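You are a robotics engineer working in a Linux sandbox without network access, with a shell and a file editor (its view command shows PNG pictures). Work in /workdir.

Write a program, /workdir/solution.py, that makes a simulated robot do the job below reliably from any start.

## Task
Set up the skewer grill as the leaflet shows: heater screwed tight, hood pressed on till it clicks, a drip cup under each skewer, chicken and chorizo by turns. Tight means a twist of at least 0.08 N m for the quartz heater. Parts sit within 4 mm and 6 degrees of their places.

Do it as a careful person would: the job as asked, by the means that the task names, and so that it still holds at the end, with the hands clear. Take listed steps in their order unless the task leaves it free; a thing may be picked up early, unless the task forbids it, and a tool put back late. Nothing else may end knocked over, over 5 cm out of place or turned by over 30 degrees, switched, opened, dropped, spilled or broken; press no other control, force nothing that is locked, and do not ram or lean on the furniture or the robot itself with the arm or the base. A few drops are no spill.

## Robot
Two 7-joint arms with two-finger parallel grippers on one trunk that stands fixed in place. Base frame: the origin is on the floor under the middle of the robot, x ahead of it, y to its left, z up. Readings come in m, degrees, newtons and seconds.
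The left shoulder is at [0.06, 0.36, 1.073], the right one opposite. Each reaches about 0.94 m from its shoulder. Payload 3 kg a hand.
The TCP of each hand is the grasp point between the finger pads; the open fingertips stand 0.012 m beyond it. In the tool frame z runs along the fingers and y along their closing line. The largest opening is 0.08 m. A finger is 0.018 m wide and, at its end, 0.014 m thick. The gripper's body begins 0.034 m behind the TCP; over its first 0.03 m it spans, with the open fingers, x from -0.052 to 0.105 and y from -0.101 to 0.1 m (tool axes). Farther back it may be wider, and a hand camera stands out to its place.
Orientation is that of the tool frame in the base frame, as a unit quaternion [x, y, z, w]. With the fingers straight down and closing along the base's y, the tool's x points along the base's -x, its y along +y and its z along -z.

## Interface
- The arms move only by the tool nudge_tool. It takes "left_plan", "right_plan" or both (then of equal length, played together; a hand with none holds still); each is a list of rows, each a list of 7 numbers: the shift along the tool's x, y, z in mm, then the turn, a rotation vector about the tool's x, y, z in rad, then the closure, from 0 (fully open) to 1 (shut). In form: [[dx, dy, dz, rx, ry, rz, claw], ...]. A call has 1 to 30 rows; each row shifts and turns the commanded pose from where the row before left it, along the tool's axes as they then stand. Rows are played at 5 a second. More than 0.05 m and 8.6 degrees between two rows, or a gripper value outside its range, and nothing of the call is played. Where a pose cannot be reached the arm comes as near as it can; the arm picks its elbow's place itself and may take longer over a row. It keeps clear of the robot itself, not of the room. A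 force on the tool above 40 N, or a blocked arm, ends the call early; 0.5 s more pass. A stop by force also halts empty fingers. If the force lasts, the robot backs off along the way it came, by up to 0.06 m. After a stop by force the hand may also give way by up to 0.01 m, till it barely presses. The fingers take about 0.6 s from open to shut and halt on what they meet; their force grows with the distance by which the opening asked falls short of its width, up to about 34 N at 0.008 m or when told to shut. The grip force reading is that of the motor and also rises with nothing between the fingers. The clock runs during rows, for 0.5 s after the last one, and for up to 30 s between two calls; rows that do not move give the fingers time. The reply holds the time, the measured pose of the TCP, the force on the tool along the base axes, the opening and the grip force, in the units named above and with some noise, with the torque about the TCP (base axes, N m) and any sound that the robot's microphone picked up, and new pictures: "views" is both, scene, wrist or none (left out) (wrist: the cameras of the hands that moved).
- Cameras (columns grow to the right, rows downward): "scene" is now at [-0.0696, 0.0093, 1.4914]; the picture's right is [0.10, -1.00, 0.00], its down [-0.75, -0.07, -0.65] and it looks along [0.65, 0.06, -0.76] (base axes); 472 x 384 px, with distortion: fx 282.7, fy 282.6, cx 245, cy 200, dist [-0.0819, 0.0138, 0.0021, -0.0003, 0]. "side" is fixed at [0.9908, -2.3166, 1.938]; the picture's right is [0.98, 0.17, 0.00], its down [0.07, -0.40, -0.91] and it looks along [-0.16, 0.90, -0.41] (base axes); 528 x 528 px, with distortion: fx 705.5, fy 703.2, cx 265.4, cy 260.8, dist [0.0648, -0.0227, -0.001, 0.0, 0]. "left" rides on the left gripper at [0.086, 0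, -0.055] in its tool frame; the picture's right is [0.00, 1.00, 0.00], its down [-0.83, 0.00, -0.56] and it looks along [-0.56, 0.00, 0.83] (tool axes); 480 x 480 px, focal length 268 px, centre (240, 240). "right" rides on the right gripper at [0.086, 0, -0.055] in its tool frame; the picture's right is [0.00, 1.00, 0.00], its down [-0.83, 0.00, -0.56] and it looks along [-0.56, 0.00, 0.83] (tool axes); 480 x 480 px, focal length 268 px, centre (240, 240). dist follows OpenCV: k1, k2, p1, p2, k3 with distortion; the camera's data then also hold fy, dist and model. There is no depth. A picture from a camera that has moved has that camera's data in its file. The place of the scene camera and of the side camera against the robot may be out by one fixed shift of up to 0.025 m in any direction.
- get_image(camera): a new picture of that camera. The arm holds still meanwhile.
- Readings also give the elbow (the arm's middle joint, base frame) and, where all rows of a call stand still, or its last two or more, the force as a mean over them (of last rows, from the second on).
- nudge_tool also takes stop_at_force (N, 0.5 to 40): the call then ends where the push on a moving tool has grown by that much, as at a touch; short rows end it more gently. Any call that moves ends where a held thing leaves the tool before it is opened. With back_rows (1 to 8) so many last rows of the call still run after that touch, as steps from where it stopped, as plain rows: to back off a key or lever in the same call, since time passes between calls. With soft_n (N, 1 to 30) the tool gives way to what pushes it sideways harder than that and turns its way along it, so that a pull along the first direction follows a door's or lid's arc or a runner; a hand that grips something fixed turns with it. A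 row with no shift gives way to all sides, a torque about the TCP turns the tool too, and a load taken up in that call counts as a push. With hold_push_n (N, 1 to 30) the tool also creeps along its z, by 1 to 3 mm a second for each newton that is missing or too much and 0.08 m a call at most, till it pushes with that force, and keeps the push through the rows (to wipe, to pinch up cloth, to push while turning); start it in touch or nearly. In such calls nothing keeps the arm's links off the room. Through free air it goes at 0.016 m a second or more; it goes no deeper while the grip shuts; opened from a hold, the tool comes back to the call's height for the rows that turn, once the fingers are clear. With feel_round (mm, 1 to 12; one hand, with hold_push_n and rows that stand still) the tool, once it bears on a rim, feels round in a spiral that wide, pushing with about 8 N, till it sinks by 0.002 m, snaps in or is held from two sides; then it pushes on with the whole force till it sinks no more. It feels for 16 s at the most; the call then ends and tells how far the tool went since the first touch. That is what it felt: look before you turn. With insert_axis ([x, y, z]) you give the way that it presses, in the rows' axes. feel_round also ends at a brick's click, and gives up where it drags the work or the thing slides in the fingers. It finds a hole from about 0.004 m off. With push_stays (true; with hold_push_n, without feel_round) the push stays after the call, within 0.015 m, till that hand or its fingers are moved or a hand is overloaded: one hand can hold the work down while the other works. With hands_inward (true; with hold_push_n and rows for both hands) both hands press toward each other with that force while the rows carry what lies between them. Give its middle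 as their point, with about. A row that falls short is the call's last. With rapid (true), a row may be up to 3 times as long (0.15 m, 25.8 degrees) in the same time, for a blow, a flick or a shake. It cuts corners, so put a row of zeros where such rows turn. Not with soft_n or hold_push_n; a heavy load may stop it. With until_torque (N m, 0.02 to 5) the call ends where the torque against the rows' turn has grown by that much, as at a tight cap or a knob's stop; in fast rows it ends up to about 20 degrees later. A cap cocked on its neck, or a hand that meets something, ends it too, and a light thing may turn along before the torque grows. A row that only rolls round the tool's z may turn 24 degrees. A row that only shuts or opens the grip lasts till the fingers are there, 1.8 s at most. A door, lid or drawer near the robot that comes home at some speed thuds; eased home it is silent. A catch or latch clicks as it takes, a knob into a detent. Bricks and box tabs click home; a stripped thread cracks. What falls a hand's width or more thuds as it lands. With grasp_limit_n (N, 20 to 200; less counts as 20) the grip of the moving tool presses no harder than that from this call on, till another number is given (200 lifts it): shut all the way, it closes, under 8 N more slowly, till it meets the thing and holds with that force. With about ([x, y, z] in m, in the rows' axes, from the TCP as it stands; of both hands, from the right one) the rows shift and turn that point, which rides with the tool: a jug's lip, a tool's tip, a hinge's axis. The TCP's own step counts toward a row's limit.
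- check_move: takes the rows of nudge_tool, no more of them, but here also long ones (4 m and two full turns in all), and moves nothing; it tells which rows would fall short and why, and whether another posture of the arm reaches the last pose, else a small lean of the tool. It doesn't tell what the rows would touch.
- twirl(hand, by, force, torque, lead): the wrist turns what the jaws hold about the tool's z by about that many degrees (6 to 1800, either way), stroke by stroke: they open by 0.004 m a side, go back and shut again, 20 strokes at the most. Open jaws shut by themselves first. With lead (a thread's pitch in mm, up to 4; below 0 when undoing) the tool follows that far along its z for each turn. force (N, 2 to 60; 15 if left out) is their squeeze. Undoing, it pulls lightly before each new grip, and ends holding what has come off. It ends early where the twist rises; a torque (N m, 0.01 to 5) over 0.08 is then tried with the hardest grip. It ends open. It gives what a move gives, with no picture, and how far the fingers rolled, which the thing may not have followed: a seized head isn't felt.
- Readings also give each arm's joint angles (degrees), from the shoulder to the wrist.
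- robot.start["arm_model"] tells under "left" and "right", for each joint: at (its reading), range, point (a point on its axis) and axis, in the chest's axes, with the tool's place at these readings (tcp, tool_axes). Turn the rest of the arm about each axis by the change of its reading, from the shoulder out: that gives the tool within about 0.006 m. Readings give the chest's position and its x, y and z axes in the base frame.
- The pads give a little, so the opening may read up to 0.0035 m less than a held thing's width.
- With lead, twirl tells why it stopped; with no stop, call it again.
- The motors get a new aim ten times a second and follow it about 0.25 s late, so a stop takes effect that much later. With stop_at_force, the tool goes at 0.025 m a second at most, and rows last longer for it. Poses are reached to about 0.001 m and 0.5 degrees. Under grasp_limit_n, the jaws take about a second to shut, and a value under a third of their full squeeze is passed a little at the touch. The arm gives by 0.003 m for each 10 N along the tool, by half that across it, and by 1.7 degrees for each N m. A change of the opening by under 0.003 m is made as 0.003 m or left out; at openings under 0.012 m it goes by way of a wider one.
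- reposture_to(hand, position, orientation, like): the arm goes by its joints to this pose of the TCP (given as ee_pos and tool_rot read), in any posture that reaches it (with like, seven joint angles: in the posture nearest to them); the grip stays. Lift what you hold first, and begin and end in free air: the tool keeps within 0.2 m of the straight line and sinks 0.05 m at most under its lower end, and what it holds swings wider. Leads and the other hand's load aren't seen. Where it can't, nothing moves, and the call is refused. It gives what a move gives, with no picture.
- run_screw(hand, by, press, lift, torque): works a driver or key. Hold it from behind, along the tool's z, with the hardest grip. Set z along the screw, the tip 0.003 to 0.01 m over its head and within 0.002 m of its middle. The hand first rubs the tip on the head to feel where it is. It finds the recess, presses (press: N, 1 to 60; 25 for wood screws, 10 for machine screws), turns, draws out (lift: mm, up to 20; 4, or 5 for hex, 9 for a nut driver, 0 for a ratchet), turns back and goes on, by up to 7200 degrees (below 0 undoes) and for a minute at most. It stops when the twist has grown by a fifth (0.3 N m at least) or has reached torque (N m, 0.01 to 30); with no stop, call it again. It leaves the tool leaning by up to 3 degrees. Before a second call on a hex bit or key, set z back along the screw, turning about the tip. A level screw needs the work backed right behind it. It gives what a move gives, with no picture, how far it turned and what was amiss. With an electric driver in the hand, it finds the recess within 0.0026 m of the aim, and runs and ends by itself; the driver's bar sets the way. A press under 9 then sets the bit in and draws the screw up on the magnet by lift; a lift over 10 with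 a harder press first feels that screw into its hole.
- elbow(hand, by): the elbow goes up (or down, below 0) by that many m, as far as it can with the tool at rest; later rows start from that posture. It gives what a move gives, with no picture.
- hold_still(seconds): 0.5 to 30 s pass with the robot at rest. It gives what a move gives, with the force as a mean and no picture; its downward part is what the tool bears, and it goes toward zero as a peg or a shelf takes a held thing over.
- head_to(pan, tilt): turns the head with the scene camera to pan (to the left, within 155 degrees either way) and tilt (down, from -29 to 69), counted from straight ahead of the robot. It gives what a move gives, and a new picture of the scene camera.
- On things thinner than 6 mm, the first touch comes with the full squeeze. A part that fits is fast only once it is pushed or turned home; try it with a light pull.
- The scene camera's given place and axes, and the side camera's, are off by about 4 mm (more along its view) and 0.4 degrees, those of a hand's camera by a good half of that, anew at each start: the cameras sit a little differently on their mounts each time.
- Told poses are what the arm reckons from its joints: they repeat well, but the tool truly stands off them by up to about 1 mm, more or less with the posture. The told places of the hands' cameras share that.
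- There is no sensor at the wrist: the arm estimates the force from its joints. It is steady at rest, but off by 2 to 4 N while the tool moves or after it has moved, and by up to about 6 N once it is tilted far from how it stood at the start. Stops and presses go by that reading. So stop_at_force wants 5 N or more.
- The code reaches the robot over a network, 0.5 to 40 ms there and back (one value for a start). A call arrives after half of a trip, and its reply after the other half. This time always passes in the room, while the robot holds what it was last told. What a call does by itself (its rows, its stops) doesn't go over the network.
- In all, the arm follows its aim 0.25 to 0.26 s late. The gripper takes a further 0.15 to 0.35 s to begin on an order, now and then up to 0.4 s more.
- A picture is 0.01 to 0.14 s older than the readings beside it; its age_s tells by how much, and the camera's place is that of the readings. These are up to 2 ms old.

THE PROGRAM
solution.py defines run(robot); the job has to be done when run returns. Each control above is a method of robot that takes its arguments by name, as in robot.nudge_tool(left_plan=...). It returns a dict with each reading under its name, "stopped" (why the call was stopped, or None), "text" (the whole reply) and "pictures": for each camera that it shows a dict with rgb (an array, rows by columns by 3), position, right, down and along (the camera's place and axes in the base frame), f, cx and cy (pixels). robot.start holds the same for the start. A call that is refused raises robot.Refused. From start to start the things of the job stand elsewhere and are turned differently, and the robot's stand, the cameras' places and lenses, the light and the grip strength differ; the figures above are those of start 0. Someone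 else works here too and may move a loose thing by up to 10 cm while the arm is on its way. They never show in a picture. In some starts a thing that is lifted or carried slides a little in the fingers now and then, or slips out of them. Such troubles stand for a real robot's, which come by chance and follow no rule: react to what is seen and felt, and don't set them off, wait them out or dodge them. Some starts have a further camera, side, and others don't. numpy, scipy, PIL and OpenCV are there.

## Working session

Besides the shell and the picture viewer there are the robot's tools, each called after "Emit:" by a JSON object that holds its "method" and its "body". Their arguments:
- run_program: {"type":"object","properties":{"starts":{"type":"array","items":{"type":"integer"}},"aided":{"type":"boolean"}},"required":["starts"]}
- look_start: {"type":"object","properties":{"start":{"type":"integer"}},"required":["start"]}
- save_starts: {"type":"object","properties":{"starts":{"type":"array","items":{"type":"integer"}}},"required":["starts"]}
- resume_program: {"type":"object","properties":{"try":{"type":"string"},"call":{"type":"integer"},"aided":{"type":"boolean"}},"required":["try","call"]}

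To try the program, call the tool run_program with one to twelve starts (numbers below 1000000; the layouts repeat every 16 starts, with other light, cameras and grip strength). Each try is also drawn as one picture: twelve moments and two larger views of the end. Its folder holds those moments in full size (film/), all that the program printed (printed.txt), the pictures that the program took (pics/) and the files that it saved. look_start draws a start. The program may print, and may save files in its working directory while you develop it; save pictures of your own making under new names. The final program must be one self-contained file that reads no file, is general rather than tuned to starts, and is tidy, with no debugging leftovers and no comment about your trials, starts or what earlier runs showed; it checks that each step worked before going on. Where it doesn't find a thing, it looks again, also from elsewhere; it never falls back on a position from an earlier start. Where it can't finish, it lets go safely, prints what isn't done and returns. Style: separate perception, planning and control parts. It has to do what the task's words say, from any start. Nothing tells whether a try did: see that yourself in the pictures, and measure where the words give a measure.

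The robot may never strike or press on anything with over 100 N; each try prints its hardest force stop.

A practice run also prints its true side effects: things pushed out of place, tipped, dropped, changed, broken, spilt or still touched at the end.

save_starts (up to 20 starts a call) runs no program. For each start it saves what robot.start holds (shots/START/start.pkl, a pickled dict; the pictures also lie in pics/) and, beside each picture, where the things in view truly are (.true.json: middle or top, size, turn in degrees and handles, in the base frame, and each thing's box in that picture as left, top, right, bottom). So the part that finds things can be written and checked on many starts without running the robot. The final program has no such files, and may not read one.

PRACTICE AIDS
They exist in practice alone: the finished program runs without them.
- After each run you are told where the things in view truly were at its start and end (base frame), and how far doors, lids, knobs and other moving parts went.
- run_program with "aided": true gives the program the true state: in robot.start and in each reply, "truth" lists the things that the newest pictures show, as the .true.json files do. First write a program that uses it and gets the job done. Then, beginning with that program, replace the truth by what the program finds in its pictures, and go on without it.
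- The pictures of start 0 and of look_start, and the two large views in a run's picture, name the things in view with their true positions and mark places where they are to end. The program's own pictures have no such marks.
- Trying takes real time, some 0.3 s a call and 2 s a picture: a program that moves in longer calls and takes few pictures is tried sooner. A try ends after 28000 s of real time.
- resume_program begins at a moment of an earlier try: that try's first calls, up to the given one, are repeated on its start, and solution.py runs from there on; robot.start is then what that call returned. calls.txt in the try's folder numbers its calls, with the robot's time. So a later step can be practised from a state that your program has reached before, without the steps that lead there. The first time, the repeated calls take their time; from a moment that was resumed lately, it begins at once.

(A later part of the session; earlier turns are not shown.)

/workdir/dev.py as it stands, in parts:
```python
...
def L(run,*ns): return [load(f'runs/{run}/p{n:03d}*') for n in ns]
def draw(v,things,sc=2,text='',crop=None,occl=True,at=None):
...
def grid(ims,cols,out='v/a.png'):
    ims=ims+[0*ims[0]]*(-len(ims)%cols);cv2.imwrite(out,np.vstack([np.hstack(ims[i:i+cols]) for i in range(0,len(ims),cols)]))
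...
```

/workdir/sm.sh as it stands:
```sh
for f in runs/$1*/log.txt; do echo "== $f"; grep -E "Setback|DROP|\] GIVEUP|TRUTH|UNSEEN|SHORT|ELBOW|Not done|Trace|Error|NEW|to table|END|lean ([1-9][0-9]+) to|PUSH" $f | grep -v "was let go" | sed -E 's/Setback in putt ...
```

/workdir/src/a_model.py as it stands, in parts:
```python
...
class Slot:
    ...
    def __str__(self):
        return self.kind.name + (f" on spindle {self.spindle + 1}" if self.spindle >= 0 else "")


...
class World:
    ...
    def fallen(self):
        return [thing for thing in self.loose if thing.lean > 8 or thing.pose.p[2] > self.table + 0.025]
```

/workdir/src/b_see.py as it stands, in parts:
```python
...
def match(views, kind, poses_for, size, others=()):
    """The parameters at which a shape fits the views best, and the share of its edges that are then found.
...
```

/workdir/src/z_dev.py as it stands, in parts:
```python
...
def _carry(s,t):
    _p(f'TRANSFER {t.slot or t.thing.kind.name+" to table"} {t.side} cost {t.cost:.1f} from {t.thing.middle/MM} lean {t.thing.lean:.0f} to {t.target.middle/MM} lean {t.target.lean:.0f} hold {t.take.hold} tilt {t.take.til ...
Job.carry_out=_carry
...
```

```bash
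cd /workdir && sed -i 's/Setback|DROP/Setback|call setback|DROP/' sm.sh && bash sm.sh 016 130 34 | sed -E 's/ on spindle / /; s/TRANSFER/T/; s/ err \[[^]]*\]//'
```

```text
== runs/016_start20/log.txt
p46 DROP hood row 8/43 foot [752 291 777]
p52 take_stock hood v6 UNSEEN 0.18 tilt 0
p52 NEW hood [748 291 759] lean 0 az -57 tilt 0
p70 DROP cup row 4/44 foot [703 225 763]
p76 take_stock cup v6 UNSEEN 0.14 tilt 0
p76 take_stock cup v6 UNSEEN 0.13 tilt 0
p76 take_stock cup v6 UNSEEN 0.14 tilt 0
p76 take_stock cup v6 UNSEEN 0.13 tilt 0
p76 take_stock cup v6 UNSEEN 0.10 tilt 0
p76 NEW cup [705 226 746] lean 0 az -157 tilt 0
p150 DROP chorizo row 0/26 foot [ 821. -317 801. ]
p156 take_stock chorizo v6 UNSEEN 0.16 tilt 1
p156 take_stock chorizo v6 UNSEEN 0.20 tilt 1
p156 TRUTH unfound chorizo [0.846, -0.259, 0.764] 90
p159 take_stock chorizo v9 UNSEEN 0.15 tilt 1
p159 take_stock chorizo v9 UNSEEN 0.20 tilt 1
p159 NEW chorizo [ 847 -258 764] lean 91 az 54 tilt 90
p159 T chicken to table right cost 0 from [ 697 -106. 874. ] lean 0 to [ 825 -320 840] lean 0 hold 0 tilt 18 az 24>348
p173 T chorizo to table right cost 18 from [ 847 -258 763] lean 91 to [700. 200. 755.] lean 90 hold 2 tilt 90 az 30>240
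p187 T chorizo to table left cost 2 from [704 196 752] lean 90 to [700. 350. 755.] lean 90 hold 0 tilt -120 short -0 az 54>
p195 T chorizo to table left cost 17 from [698 353 752] lean 90 to [ 754 -252 839] lean 0 hold 2 tilt 54.006 az 168>312
p227 END cpu 180 {'left': array([-0.2, -2.5, 2]), 'right': array([ 0.3, -0. , 3. ])}
== runs/016_start21/log.txt
p20 NEW chorizo [ 823. -390 841] lean 3 az 177 tilt 1
p52 call setback the cup left the fingers [663 146 783]
SB cup 2: the cup left the fingers
p58 take_stock cup v6 UNSEEN 0.11 tilt 0
p58 take_stock cup v6 UNSEEN 0.14 tilt 0
p58 take_stock cup v6 UNSEEN 0.10 tilt 0
p58 take_stock cup v6 UNSEEN 0.12 tilt 0
p58 take_stock cup v6 UNSEEN 0.10 tilt 0
p58 take_stock cup v6 UNSEEN 0.09 tilt 0
p58 NEW cup [679 143 748] lean 0 az 170 tilt 0
p84 DROP cup row 2/33 foot [792 200 759]
p90 take_stock cup v6 UNSEEN 0.11 tilt 0
p90 take_stock cup v6 UNSEEN 0.09 tilt 0
p90 take_stock cup v6 UNSEEN 0.12 tilt 0
p90 NEW cup [788 189 748. ] lean 0 az 151 tilt 0
p116 call setback the chicken left the fingers [ 749 -158 972]
SB chicken 3: the chicken left the fingers
p122 take_stock chicken v6 UNSEEN 0.16 tilt 90
p122 take_stock chicken v6 UNSEEN 0.28 tilt 1
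p122 take_stock chicken v6 UNSEEN 0.29 tilt 1
p122 TRUTH unfound chicken [0.921, -0.14, 0.754] 90
p125 take_stock chicken v9 UNSEEN 0.12 tilt 90
p125 take_stock chicken v9 UNSEEN 0.21 tilt 1
p125 take_stock chicken v9 UNSEEN 0.33 tilt 1
p125 NEW chicken [ 920 -139 754] lean 91 az 87 tilt 90
p141 call setback the chicken left the fingers [ 653 -229 925]
SB chicken 5: the chicken left the fingers
p147 take_stock chicken v6 UNSEEN 0.31 tilt 3
p147 take_stock chicken v6 UNSEEN 0.34 tilt 3
p147 TRUTH unfound chicken [0.535, -0.242, 0.754] 90
p150 take_stock chicken v9 UNSEEN 0.24 tilt 3
p150 take_stock chicken v9 UNSEEN 0.29 tilt 3
p150 NEW chicken [ 534 -240 755. ] lean 91 az 104 tilt 90
p150 T chicken 5 right cost 6 from [ 534 -240 755. ] lean 91 to [630 -32 874] lean 0 hold 0 tilt 55 az 90>54
== runs/016_start22/log.txt
p34 DROP guard row 2/37 foot [924 224 760]
p40 take_stock guard v6 UNSEEN 0.20 tilt 0
p40 NEW guard [935 221 809] lean 0 az 130 tilt 0
p52 DROP hood row 14/41 foot [706 261 786]
p58 take_stock hood v6 UNSEEN 0.21 tilt 0
p58 NEW hood [710 263 759] lean 0 az 160 tilt 0
p68 DROP cup row 1/44 foot [614. 224 757]
p74 take_stock cup v6 UNSEEN 0.11 tilt 0
p74 take_stock cup v6 UNSEEN 0.11 tilt 0
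p74 take_stock cup v6 UNSEEN 0.10 tilt 0
p74 take_stock cup v6 UNSEEN 0.10 tilt 0
p74 take_stock cup v6 UNSEEN 0.10 tilt 0
p74 take_stock cup v6 UNSEEN 0.09 tilt 0
p74 NEW cup [610 223 748] lean 0 az -147 tilt 0
p100 DROP cup row 1/34 foot [770 231 758]
p106 take_stock cup v6 UNSEEN 0.12 tilt 0
p106 take_stock cup v6 UNSEEN 0.10 tilt 0
p106 take_stock cup v6 UNSEEN 0.11 tilt 0
p106 NEW cup [764 230 747] lean 0 az 154 tilt 0
p116 DROP cup row 0/39 foot [700 331 756]
p122 take_stock cup v6 UNSEEN 0.10 tilt 0
p122 NEW cup [699 328 747] lean 0 az -175 tilt 0
p140 DROP chicken row 8/19 foot [749 -97 837]
p146 take_stock chicken v6 UNSEEN 0.14 tilt 90
p146 take_stock chicken v6 UNSEEN 0.29 tilt 90
p146 take_stock chicken v6 UNSEEN 0.23 tilt 90
p146 TRUTH unfound chicken [0.782, -0.199, 0.754] 90
p149 take_stock chicken v9 UNSEEN 0.13 tilt 90
p149 take_stock chicken v9 UNSEEN 0.28 tilt 90
p149 take_stock chicken v9 UNSEEN 0.24 tilt 90
p149 NEW chicken [ 782 -199 754] lean 91 az 170 tilt 90
p149 T chicken to table right cost 8 from [ 782 -199 754] lean 91 to [700. 200. 755] lean 90 hold 0 tilt -90 short -0 az 33
p157 T chicken 3 left cost 9 from [700. 203 754] lean 90 to [741 3 874] lean 0 hold 0 tilt 55 az 240>300
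p193 DROP chorizo row 3/43 foot [ 802 -235 803]
== runs/016_start23/log.txt
p22 DROP heater row 1/27 foot [863 130 758]
p28 take_stock heater v6 UNSEEN 0.21 tilt 90
p28 TRUTH unfound heater [0.823, 0.093, 0.754] 90
p28 NEW heater [822 92 753] lean 90 az -134 tilt 90
p28 T heater to table left cost 5 from [822 92 753] lean 90 to [700. 470. 753] lean 90 hold 0 tilt -102 short -0 az 60>0
p36 T heater to table left cost 4 from [700 474 753] lean 90 to [610. 290. 803] lean 0 hold 0 tilt -60 short -0 az 6>36
p37 ELBOW left [0.2941, 0.5271, 1.2272]
p38 ELBOW left [0.2931, 0.5291, 1.2269]
p38 ELBOW left [0.295, 0.521, 1.2329]
p38 ELBOW left [0.295, 0.5209, 1.232]
p70 DROP hood row 1/53 foot [899 349 758]
p76 take_stock hood v6 UNSEEN 0.16 tilt 0
p76 NEW hood [905. 349 759] lean 0 az -132 tilt 0
p100 find_base base v6 UNSEEN 0.12 tilt 0
p134 reach cup v1 UNSEEN 0.15 tilt 0
SB cup 5: the cup is not between the fingers
p140 take_stock cup v6 UNSEEN 0.08 tilt 0
p140 NEW cup [748 343. 746] lean 0 az -151 tilt 0
p142 DROP cup row 3/33 foot [726. 322 761]
p148 take_stock cup v6 UNSEEN 0.09 tilt 0
p148 NEW cup [728 326. 747] lean 0 az -172 tilt 0
p166 DROP chicken row 7/36 foot [ 672 -340 762]
p172 take_stock chicken v6 UNSEEN 0.25 tilt 2
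p172 take_stock chicken v6 UNSEEN 0.38 tilt 2
p172 TRUTH unfound chicken [0.576, -0.314, 0.754] 90
p175 take_stock chicken v9 UNSEEN 0.23 tilt 2
p175 take_stock chicken v9 UNSEEN 0.38 tilt 2
p175 NEW chicken [ 573 -312 753] lean 91 az 150 tilt 90
p175 T chicken 5 left cost 4 from [ 573 -312 753] lean 91 to [640 -4 873] lean 0 hold 0 tilt 55 az 150>354
p193 DROP chicken row 11/25 foot [ 659 -257 763]
p199 take_stock chicken v6 UNSEEN 0.38 tilt 2
p199 TRUTH unfound chicken [0.59, -0.199, 0.754] 90
p202 take_stock chicken v9 UNSEEN 0.40 tilt 2
p202 NEW chicken [ 588 -198 752] lean 91 az 145 tilt 90
== runs/016_start24/log.txt
p34 DROP guard row 13/35 foot [720. 101 806]
p40 take_stock guard v6 UNSEEN 0.21 tilt 92
p40 TRUTH unfound guard [0.82, 0.077, 0.766] 92
p46 take_stock guard v12 UNSEEN 0.17 tilt 92
p46 NEW guard [820 77 766. ] lean 91 az -17 tilt 92
p46 T guard to table left cost 6 from [820 77 766. ] lean 91 to [700. 470. 766.] lean 92 hold 0 tilt 120 az 324>0
SB guard: the hand met something on its way to the guard
p53 NEW guard [819 65 763. ] lean 91 az -17 tilt 92
p53 T guard to table left cost 9 from [819 65 763. ] lean 91 to [700. 470. 766.] lean 92 hold 1 tilt 120 az 330>48
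p61 T guard to table left cost 5 from [703 467 765] lean 92 to [610. 350. 810] lean 0 hold 1 tilt -60 short -0 az 228>42
p137 DROP chicken row 4/20 foot [ 770 -193 816]
p143 take_stock chicken v6 UNSEEN 0.15 tilt 90
p143 take_stock chicken v6 UNSEEN 0.32 tilt 90
p143 take_stock chicken v6 UNSEEN 0.29 tilt 90
p143 TRUTH unfound chicken [0.848, -0.196, 0.754] 90
p146 take_stock chicken v9 UNSEEN 0.17 tilt 90
p146 take_stock chicken v9 UNSEEN 0.26 tilt 90
p146 take_stock chicken v9 UNSEEN 0.35 tilt 90
p146 NEW chicken [ 849 -196 755] lean 91 az -3 tilt 90
p188 T chorizo to table right cost 0 from [ 825 -255 842. ] lean 3 to [ 754 -388 840] lean 0 hold 0 tilt 6 az 324>0
p202 T chicken to table right cost 11 from [ 851 -197. 754] lean 92 to [670. 140. 755] lean 90 hold 0 tilt -132 short -0 az
SB chicken 1: the hand met something on its way to the chicken
p209 T chicken to table right cost 19 from [ 852 -196 754] lean 91 to [670. 140. 755] lean 90 hold 0 tilt -126 short -0 az 
p217 T chicken 1 left cost 7 from [670 140 754] lean 92 to [ 749 -142 873] lean 0 hold 0 tilt 50 az 36>6
p237 DROP chorizo row 1/24 foot [ 750 -365 803]
p243 take_stock chorizo v6 UNSEEN 0.24 tilt 1
p243 take_stock chorizo v6 UNSEEN 0.30 tilt 1
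p243 TRUTH unfound chorizo [0.731, -0.3, 0.764] 90
p246 take_stock chorizo v9 UNSEEN 0.21 tilt 1
p246 take_stock chorizo v9 UNSEEN 0.29 tilt 1
p246 NEW chorizo [ 731. -299 764] lean 92 az 84 tilt 90
p246 T chorizo to table right cost 6 from [ 731. -299 764] lean 92 to [ 670. -520. 755] lean 90 hold 0 tilt 96 az 84>318
p254 T chorizo to table right cost 0 from [ 670 -519 753] lean 90 to [ 610. -340. 755] lean 90 hold 0 tilt 90 az 312>0
p262 T chorizo to table right cost 0 from [ 610 -339 753] lean 91 to [ 670. -520. 755] lean 90 hold 0 tilt 96 az 0>318
== runs/016_start25/log.txt
p22 DROP heater row 25/27 foot [689 -58 834]
p34 DROP guard row 6/37 foot [790 188 785]
p40 take_stock guard v6 UNSEEN 0.20 tilt 92
p40 TRUTH unfound guard [0.917, 0.097, 0.766] 92
p43 take_stock guard v9 UNSEEN 0.20 tilt 92
p43 NEW guard [917 98 765] lean 92 az -90 tilt 92
p43 T cup to table left cost 0 from [803 129 747] lean 0 to [760. 410. 748] lean 0 hold 0 tilt 6 az 12>6
p57 T guard to table left cost 19 from [917 98 765] lean 92 to [670. 500. 765] lean 92 hold 2 tilt 102.006 az 300>0
p65 T guard to table left cost 7 from [670 502 765] lean 92 to [610. 380. 810] lean 0 hold 1 tilt -60 short -0 az 192>318
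p109 DROP cup row 3/41 foot [637 225 779. ]
p115 take_stock cup v6 UNSEEN 0.15 tilt 0
p115 take_stock cup v6 UNSEEN 0.13 tilt 0
p115 take_stock cup v6 UNSEEN 0.11 tilt 0
p115 take_stock cup v6 UNSEEN 0.11 tilt 0
p115 NEW cup [637 226 748] lean 0 az 132 tilt 0
p149 DROP chicken row 20/22 foot [743 -2 855]
p157 DROP chicken row 0/27 foot [ 751. -318 798]
p163 take_stock chicken v6 UNSEEN 0.27 tilt 2
p163 take_stock chicken v6 UNSEEN 0.35 tilt 2
p163 NEW chicken [ 751 -322 840] lean 1 az 174 tilt 3
p173 DROP chicken row 3/26 foot [ 717 -344 794]
p179 take_stock chicken v6 UNSEEN 0.27 tilt 2
p179 TRUTH unfound chicken [0.645, -0.296, 0.754] 90
p182 take_stock chicken v9 UNSEEN 0.32 tilt 2
p182 NEW chicken [ 644 -296. 752] lean 89 az 138 tilt 90
p182 T chicken 1 right cost 7 from [ 644 -296. 752] lean 89 to [ 712 -131 874] lean 0 hold 0 tilt 55 az 126>42
p210 DROP chorizo row 11/23 foot [ 792 -204 775. ]
p216 take_stock chorizo v6 UNSEEN 0.19 tilt 3
p216 take_stock chorizo v6 UNSEEN 0.28 tilt 3
p216 TRUTH unfound chorizo [0.866, -0.145, 0.754] 90
p219 take_stock chorizo v9 UNSEEN 0.15 tilt 3
p219 take_stock chorizo v9 UNSEEN 0.27 tilt 3
p219 NEW chorizo [ 867 -144 753. ] lean 91 az 34 tilt 90
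p219 T chicken to table right cost 0 from [ 712 -131 874] lean 0 to [ 825 -320 840. ] lean 0 hold 0 tilt 18 az 24>348
== runs/016_start26/log.txt
p10 calibrate base v1 UNSEEN 0.12 tilt 0
Setback in finding the parts: the base has moved
p16 find_base base v6 UNSEEN 0.06 tilt 0
p30 NEW heater [908 149 803. ] lean 0 az -133 tilt 0
p44 DROP guard row 5/42 foot [823 240 798]
p50 take_stock guard v6 UNSEEN 0.16 tilt 92
p50 TRUTH unfound guard [0.933, 0.274, 0.765] 92
p53 take_stock guard v9 UNSEEN 0.15 tilt 92
p53 NEW guard [933 273 765] lean 91 az -9 tilt 92
p53 T guard to table left cost 7 from [933 273 765] lean 91 to [730. 320. 765] lean 92 hold 1 tilt -126 short -0 az 180>48
SB guard: the hand met something on its way to the guard
p60 T guard to table left cost 11 from [938 273 764] lean 91 to [730. 320. 765] lean 92 hold 2 tilt 114 az 18>312
p66 ELBOW left [0.263, 0.5249, 1.269]
p68 carry_out guard v2 UNSEEN 0.42 tilt 92
p74 take_stock guard v6 UNSEEN 0.17 tilt 92
p74 TRUTH unfound guard [0.742, 0.329, 0.766] 92
p77 take_stock guard v9 UNSEEN 0.17 tilt 92
p77 NEW guard [741 328 766] lean 91 az -46 tilt 92
p77 T guard to table left cost 7 from [741 328 766] lean 91 to [640. 260. 810] lean 0 hold 1 tilt 54 az 324>222
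p84 T guard to table left cost 14 from [739 330 765] lean 91 to [640. 260. 810] lean 0 hold 1 tilt 54 az 324>222
p91 T guard to table left cost 14 from [738 332 764] lean 90 to [640. 260. 810] lean 0 hold 1 tilt 48 az 336>216
p98 T guard to table left cost 22 from [738 334 764] lean 91 to [640. 260. 810] lean 0 hold 1 tilt 48 az 336>216
p105 T guard to table left cost 22 from [736. 339 764. ] lean 91 to [730. 470. 810] lean 0 hold 1 tilt 54 az 324>336
p112 T guard to table left cost 15 from [734 342 763] lean 90 to [670. 470. 810] lean 0 hold 0 tilt 60.006 az 330>342
p114 ELBOW left [0.2558, 0.523, 1.2771]
p114 ELBOW left [0.2251, 0.581, 1.2472]
p116 ELBOW left [0.2259, 0.5809, 1.247]
p116 ELBOW left [0.226, 0.5788, 1.249]
p116 ELBOW left [0.2269, 0.5781, 1.25]
p116 ELBOW left [0.2349, 0.5889, 1.2271]
p118 ELBOW left [0.2341, 0.5891, 1.2271]
p118 ELBOW left [0.2341, 0.5891, 1.228]
SB guard: a move was stopped: stopped in row 2 (left hand): the arm was blocked; the commanded pose is now the measured one
Not done: putting on the guard, putting on the hood, pressing the hood on, putting on the cup 2, putting on the cup on 
== runs/016_start27/log.txt
p22 DROP heater row 1/27 foot [861 77 758]
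p28 take_stock heater v6 UNSEEN 0.13 tilt 0
p28 NEW heater [852 77 804] lean 0 az -160 tilt 0
p60 DROP cup row 4/47 foot [639 225 764]
p66 take_stock cup v6 UNSEEN 0.11 tilt 0
p66 take_stock cup v6 UNSEEN 0.13 tilt 0
p66 take_stock cup v6 UNSEEN 0.10 tilt 0
p66 take_stock cup v6 UNSEEN 0.10 tilt 0
p66 take_stock cup v6 UNSEEN 0.09 tilt 0
p66 take_stock cup v6 UNSEEN 0.12 tilt 0
p66 NEW cup [638 226 748] lean 0 az -124 tilt 0
p84 DROP cup row 10/70 foot [668 222 775]
p90 take_stock cup v6 UNSEEN 0.12 tilt 0
p90 take_stock cup v6 UNSEEN 0.12 tilt 0
p90 take_stock cup v6 UNSEEN 0.09 tilt 0
p90 take_stock cup v6 UNSEEN 0.06 tilt 0
p90 NEW cup [665 221 747] lean 0 az -134 tilt 0
p98 ELBOW right [0.1441, -0.5459, 1.328]
p124 DROP chicken row 1/23 foot [ 747 -240 796. ]
p130 take_stock chicken v6 UNSEEN 0.15 tilt 1
p130 take_stock chicken v6 UNSEEN 0.32 tilt 90
p130 take_stock chicken v6 UNSEEN 0.26 tilt 1
p130 TRUTH unfound chicken [0.677, -0.317, 0.754] 90
p133 take_stock chicken v9 UNSEEN 0.12 tilt 1
p133 take_stock chicken v9 UNSEEN 0.29 tilt 90
p133 take_stock chicken v9 UNSEEN 0.27 tilt 1
p133 NEW chicken [ 676 -316 753] lean 89 az -174 tilt 90
p133 T chicken 3 left cost 12 from [ 676 -316 753] lean 89 to [736 -18 874] lean 0 hold 0 tilt 55 az 204>306
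SB chicken 3: the hand met something on its way to the chicken
p140 T chicken to table right cost 1 from [ 676 -316 753] lean 90 to [ 670. -520. 755] lean 90 hold 0 tilt -96 short -0 az 
p148 T chicken 3 right cost 11 from [ 669 -516 754] lean 91 to [736 -18 874] lean 0 hold 0 tilt 45 az 144>6
p160 DROP chicken row 1/32 foot [ 746 -311 797]
p166 take_stock chicken v6 UNSEEN 0.30 tilt 0
p166 take_stock chicken v6 UNSEEN 0.27 tilt 0
```

```bash
cd /workdir && cat > sm.py <<'EOF'
import sys,glob,re
# python sm.py RUNPATTERN [first picture]
for f in sorted(glob.glob(f'runs/{sys.argv[1]}*/log.txt')):
    out=[];pn=0;first=int(sys.argv[2]) if len(sys.argv)>2 else 0
    for l in open(f):
        m=re.match(r'\[\d+ p(\d+) c\d+\] *(.*)',l)
        if m:pn,l=int(m[1]),m[2]
        l=re.sub(r'(\d)\.\d*',r'\1',re.sub(' +',' ',l.strip())).replace('[ ','[').replace(' ]',']').replace(' on spindle ','')
        if pn<first or 'let go' in l or 'call setback' in l and 'left the' not in l or l.startswith('Setback') and 'left the' in l:continue
        if l.startswith('TRANSFER'):
            if 'to table' not in l and int(re.search(r'lean (\d+)',l)[1])<8:continue
            l=re.sub(r' short.*','',l).replace('TRANSFER','T').replace(' to table','').replace(' cost ',' c').replace(' lean ','L').replace(' hold ',' h').replace(' tilt ',' t');l=re.sub(r'from \S+ \S+ \S+\]','',l)
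        elif l.startswith('NEW'):
            l=re.sub(r' err.*','',l) if int(re.search(r'lean (\d+)',l)[1])>=8 else 'NEW up'
        elif l.startswith('DROP'):l=re.sub(' foot.*','',l)
        elif 'UNSEEN' in l and not l.startswith('take_stock'):l=l[:50]
        elif l.startswith('Setback'):l='SB'+l.split(':',1)[1][:70]
        elif l.startswith('SHORT'):l='SHORT '+re.search(r'\(row \d+: ([^(;]*)',l)[1]
        elif l.startswith(('Not done','Trace','call setback')) or 'Error' in l:l=l[:70]
        elif l.startswith('END'):l=l[:12]
        else:continue
        if not any(l==o[1] for o in out[-2:]):out.append((pn,l))
    print('==',f[5:-8],' | '.join(f'p{p} {l}' for p,l in out))
EOF
python sm.py 016_start21 116;python sm.py 016_start22 190;python sm.py 016_start23 200;python sm.py 016_start24 260;python sm.py 016_start25 219;python sm.py 016_start26 77;python sm.py 016_start27 160; grep -hE "above|40 N|blocked" runs/016*/log.txt | cut -c1-200
```

```text
== 016_start21 p116 call setback the chicken left the fingers [749 -158 972] | p125 NEW chicken [920 -139 754] lean 91 az 87 | p141 call setback the chicken left the fingers [653 -229 925] | p150 NEW chicken [534 -240 755] lean 91 az 104 | p150 T chicken5 right c6 L91 to [630 -32 874]L0 h0 t55 | p166 SB the chicken cannot be taken as it lies | p196 T chorizo right c0 L3 to [753 -388 841]L0 h0 t12 | p210 T chorizo right c0 L2 to [825 -320 840]L0 h0 t6 | p224 T chorizo right c0 L4 to [825 -320 840]L0 h0 t6 | p238 T chorizo right c0 L1 to [826 -320 840]L0 h0 t6 | p252 T chicken right c22 L94 to [700 200 755]L90 h4 t90 | p260 T chicken1 left c9 L91 to [722 -125 874]L0 h0 t55 | p270 DROP chorizo row 1/42 | p279 NEW chorizo [694 -377 758] lean 98 az -174 | p279 T chorizo right c0 L98 to [670 -520 755]L90 h0 t-96 | p281 call setback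 the chorizo left the fingers [620 -467 786] | p290 NEW chorizo [682 -494 754] lean 91 az 148 | p290 T chorizo4 right c10 L91 to [684 20 875]L0 h0 t50 | p302 DROP chorizo row 14/30 | p311 NEW chorizo [786 -149 753] lean 91 az 40 | p311 T chorizo right c15 L91 to [700 200 755]L90 h4 t102 | p312 SB the hand met something on its way to the chorizo | p318 T chorizo right c23 L91 to [700 200 755]L90 h4 t102 | p325 T chorizo right c30 L91 to [700 200 755]L90 h4 t102 | p326 SB the hand met something on its way to the chorizo | p332 T chorizo right c39 L91 to [700 200 755]L90 h4 t102 | p353 T chorizo right c47 L91 to [700 200 755]L90 h4 t102 | p354 SB the hand met something on its way to the chorizo | p360 T chorizo right c55 L91 to [700 200 755]L90 h4 t102 | p367 SB the chorizo cannot be taken as it lies | p373 T chorizo right c63 L91 to [700 200 755]L90 h4 t102 | p374 SB the hand met something on its way to the chorizo | p380 T chorizo right c71 L91 to [700 200 755]L90 h4 t102 | p387 T chorizo right c79 L91 to [700 200 755]L90 h4 t102 | p388 SB the hand met something on its way to the chorizo | p394 T chorizo right c87 L91 to [700 200 755]L90 h4 t102 | p401 T chorizo right c95 L91 to [700 200 755]L90 h4 t102 | p402 SB the hand met something on its way to the chorizo | p402 Not done: putting on the chorizo6 | p402 END cpu 424 
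== 016_start22 p193 DROP chorizo row 3/43 | p202 NEW chorizo [720 -200 753] lean 90 az -179 | p202 T chorizo right c11 L90 to [756 -320 839]L0 h0 t60 | p204 SHORT joint 6 at its end  | p222 SB the chorizo does not go into its place | p222 call setback the chorizo left the fingers [742 -312 912] | p228 NEW up | p238 call setback the chorizo left the fingers [827 -319 951] | p260 END cpu 196 
== 016_start23 p202 NEW chicken [588 -198 752] lean 91 az 145 | p202 T chicken1 left c6 L91 to [653 -135 874]L0 h0 t55 | p204 SHORT the arm would meet the other arm | p206 SB the left hand has no free way | p216 T chicken1 right c6 L90 to [653 -135 874]L0 h0 t50 | p226 DROP chorizo row 1/32 | p235 NEW chorizo [874 -121 752] lean 91 az 88 | p251 DROP chorizo row 2/31 | p260 NEW chorizo [700 -409 758] lean 99 az -175 | p260 T chorizo right c0 L99 to [670 -550 754]L90 h0 t-96 | p274 T chorizo2 right c7 L88 to [729 -128 874]L0 h0 t50 | p288 SB the chorizo cannot be taken as it lies | p330 Not done: putting on the chorizo6 | p330 END cpu 454 
== 016_start24 p262 T chorizo right c0 L91 to [670 -520 755]L90 h0 t96 | p270 T chorizo right c8 L90 to [754 -388 840]L0 h2 t60 | p296 END cpu 344 
== 016_start25 p219 NEW chorizo [867 -144 753] lean 91 az 34 | p219 T chicken right c0 L0 to [825 -320 840]L0 h0 t18 | p233 T chorizo right c14 L91 to [700 200 755]L90 h3 t90 | p241 T chorizo left c1 L90 to [700 380 755]L90 h0 t90 | p249 T chorizo left c1 L91 to [700 170 755]L90 h0 t-108 | p257 T chorizo left c1 L90 to [700 350 755]L90 h0 t-96 | p265 T chorizo left c0 L89 to [700 200 755]L90 h0 t-90 | p273 T chorizo right c3 L89 to [825 -252 839]L0 h0 t60 | p299 DROP chorizo row 4/33 | p308 T chorizo right c0 L90 to [670 -520 755]L90 h0 t-96 | p316 T chorizo6 right c5 L89 to [638 -114 874]L0 h0 t55 | p324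 END cpu 336 
== 016_start26 p77 NEW guard [741 328 766] lean 91 az -46 | p77 T guard left c7 L91 to [640 260 810]L0 h1 t54 | p78 SB the hand met something on its way to the guard | p84 T guard left c14 L91 to [640 260 810]L0 h1 t54 | p91 T guard left c14 L90 to [640 260 810]L0 h1 t48 | p92 SB the hand met something on its way to the guard | p98 T guard left c22 L91 to [640 260 810]L0 h1 t48 | p105 T guard left c22 L91 to [730 470 810]L0 h1 t54 | p106 SB the hand met something on its way to the guard | p112 T guard left c15 L90 to [670 470 810]L0 h0 t60 | p118 SB a move was stopped: stopped in row 2 (left hand): the arm was blocked | p118 Not done: putting on the guard, putting on the hood, pressing the hood | p118 END cpu 146 
== 016_start27 p160 DROP chicken row 1/32 | p169 NEW chicken [831 -293 763] lean 92 az 4 | p183 SB the chicken cannot be taken as it lies | p225 Not done: putting on the chicken1, putting on the chorizo4, putting on | p225 END cpu 250 
[812 p116 c325]     stop stopped in row 11 (left hand): the arm was blocked  [665.3 470.3 872.6] [0.7, -1.1, -2.6]
[814 p118 c329]     stop stopped in row 2 (left hand): the arm was blocked;  [663.5 469.5 872.6] [-0.1, -1.2, -1.3]
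Setback in putting on the guard: a move was stopped: stopped in row 2 (left hand): the arm was blocked; the commanded pose is now the measured one
```

```bash
cd /workdir && f(){ awk "/ p($2) /" runs/016_start$1/log.txt | grep -vE "ELBOW|take_stock|find " | sed -E 's/ +/ /g; s/stop stopped in row//' | cut -c1-170; }; f 21 '311|312|319|326'; echo; f 22 '20[3-9]|21[0-9]|22[0-2]'; grep -E " stop " runs/016_start21/log.txt | awk -F'[][]' '{n=split($(NF-1),a,","); if (a[1]^2+a[2]^2+a[3]^2>200) print}' | cut -c1-180
```

```text
[1793 p311 c843] stock True 5s table 0.7404 posts 44 bare 397 base [703.9 -52.5 741.5] yaw -75 err [-0.1 -0.5 1.5] tilt 0 missing []
[1793 p311 c843] NEW chorizo [ 786.8 -149.6 753.5] lean 91 az 40 err [ 0.8 0.4 -0.5] tilt 90
[1793 p311 c843] TRANSFER chorizo to table right cost 15.9 from [ 786.8 -149.6 753.5] lean 91 to [700. 200. 755.4] lean 90 hold 4 tilt 102 short 0.0 az 60>36 early 0.0
[1819 p312 c848]  15 (right hand): the force on the t [ 732.1 -201.1 772.1] [0.4, 1.0, -0.4]
[1868 p319 c868]  15 (right hand): the force on the t [ 731.9 -202.4 770.9] [-0.3, 1.2, 0.1]
[1916 p326 c888]  15 (right hand): the force on the t [ 731. -199.7 766. ] [-1.0, 1.7, 0.7]

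[1242 p204 c589] SHORT right hand out of reach, approached as far as the arm can row 6 (row 6: joint 6 at its end (1 is at the shoulder); short by 0.008 m and 3.0 degrees
[1242 p206 c591] lower chorizo v2 1.19 1.17 0.66 moved [-0.3 -1.7 -0. ] lean 3.9 err [2. 0.4 1.8] tilt 4
[1248 p206 c594] right {'by': 0.1} elbow [0.2681, -0.201, 1.268] [0.276, -0.2508, 1.2919] [36.9, 34.9, -31.1, 124.8, 15.8, -32.3, 11.2] None 
[1248 p208 c596] lower chorizo v2 1.30 1.29 0.74 moved [0.4 0.2 0. ] lean 0.2 err [ 1.8 -0.3 1.6] tilt 0
[1253 p208 c600] SHORT right hand out of reach, approached as far as the arm can row 8 (row 8: joint 6 at its end (1 is at the shoulder); short by 0.004 m and 0.0 degrees
[1253 p210 c602] lower chorizo v2 1.31 1.31 0.77 moved [-0.3 -0.4 0. ] lean 0.2 err [1.6 0.1 1.4] tilt 0
[1257 p210 c606] SHORT right hand out of reach, approached as far as the arm can row 3 (row 3: joint 6 at its end (1 is at the shoulder); short by 0.005 m and 0.0 degrees
[1257 p212 c608] lower chorizo v2 1.31 1.32 0.77 moved [ 0.1 0.2 -0.2] lean 0.6 err [ 1.9 -0.3 1.9] tilt 1
[1261 p212 c612] SHORT right hand out of reach, approached as far as the arm can row 2 (row 2: joint 6 at its end (1 is at the shoulder); short by 0.003 m and 0.0 degrees
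[1261 p214 c614] lower chorizo v2 1.31 1.32 0.76 moved [-0.2 -0. 0.4] lean 0.4 err [ 1.7 -0.4 2.4] tilt 0
[1265 p214 c618] SHORT right hand out of reach, approached as far as the arm can row 1 (row 1: joint 6 at its end (1 is at the shoulder); short by 0.004 m and 0.0 degrees
[1265 p216 c620] lower chorizo v2 1.33 1.32 0.77 moved [ 0.3 -0.2 -0.4] lean 0.5 err [ 2.1 -0.3 1.6] tilt 1
[1269 p216 c624] SHORT right hand out of reach, approached as far as the arm can row 4 (row 4: joint 6 at its end (1 is at the shoulder); short by 0.003 m and 0.0 degrees
[1269 p218 c626] lower chorizo v2 1.36 1.25 0.80 moved [ 0.1 -0.2 0.3] lean 0.3 err [ 1.4 -0.1 1.9] tilt 0
[1275 p220 c632] lower chorizo v2 1.34 1.36 0.81 moved [ 0.8 0. -0.3] lean 0.3 err [ 1.7 -0.1 1.6] tilt 0
[1278 p220 c634] SHORT right hand out of reach, approached as far as the arm can row 1 (row 1: joint 6 at its end (1 is at the shoulder); short by 0.004 m and 0.0 degrees
[1279 p220 c636] SHORT right hand out of reach, approached as far as the arm can row 1 (row 1: joint 6 at its end (1 is at the shoulder); short by 0.004 m and 0.0 degrees
[1279 p222 c638] lower chorizo v2 1.40 1.40 0.91 moved [ 0.7 -0.3 0.1] lean 0.1 err [ 1.4 -0.4 1.4] tilt 0
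[1283 p222 c642] SHORT right hand out of reach, approached as far as the arm can row 1 (row 1: joint 6 at its end (1 is at the shoulder); short by 0.005 m and 0.0 degrees
[1287 p222 c643] SHORT right hand out of reach, approached as far as the arm can row 2 (row 2: joint 6 at its end (1 is at the shoulder); short by 0.009 m and 0.0 degrees
[1287 p222 c644] call setback the chorizo left the fingers [ 742.4 -312.3 912.1]
[1290 p222 c644]  11 (right hand): the force on the t [ 742.4 -312.3 912.1] [-9.7, -4.3, -0.5]
[316 p48 c131]     stop None snap [705.  -53.  951.2] [-1.3, 0.6, 24.6]
```

```bash
cd /workdir && grep -n -iE "40 N|too (high|great)|overload" runs/016_start2[12]/calls.txt | cut -c1-250 | head; sed -n 600,603p runs/016_start22/calls.txt | cut -c1-200; cat > t2.py <<'EOF'
from dev import *
vs=L('016_start21',312)+L('016_start22',207,208)
grid([draw(vs[0],vs[0].w.fallen(),1.3)]+[draw(v,v.held+v.w.sockets,1.3,occl=False) for v in vs[1:]],3)
EOF
python t2.py
```

```text
600 1252.8 s nudge_tool
601 1252.8 s get_image
602 1252.8 s get_image
603 1254.0 s nudge_tool
```

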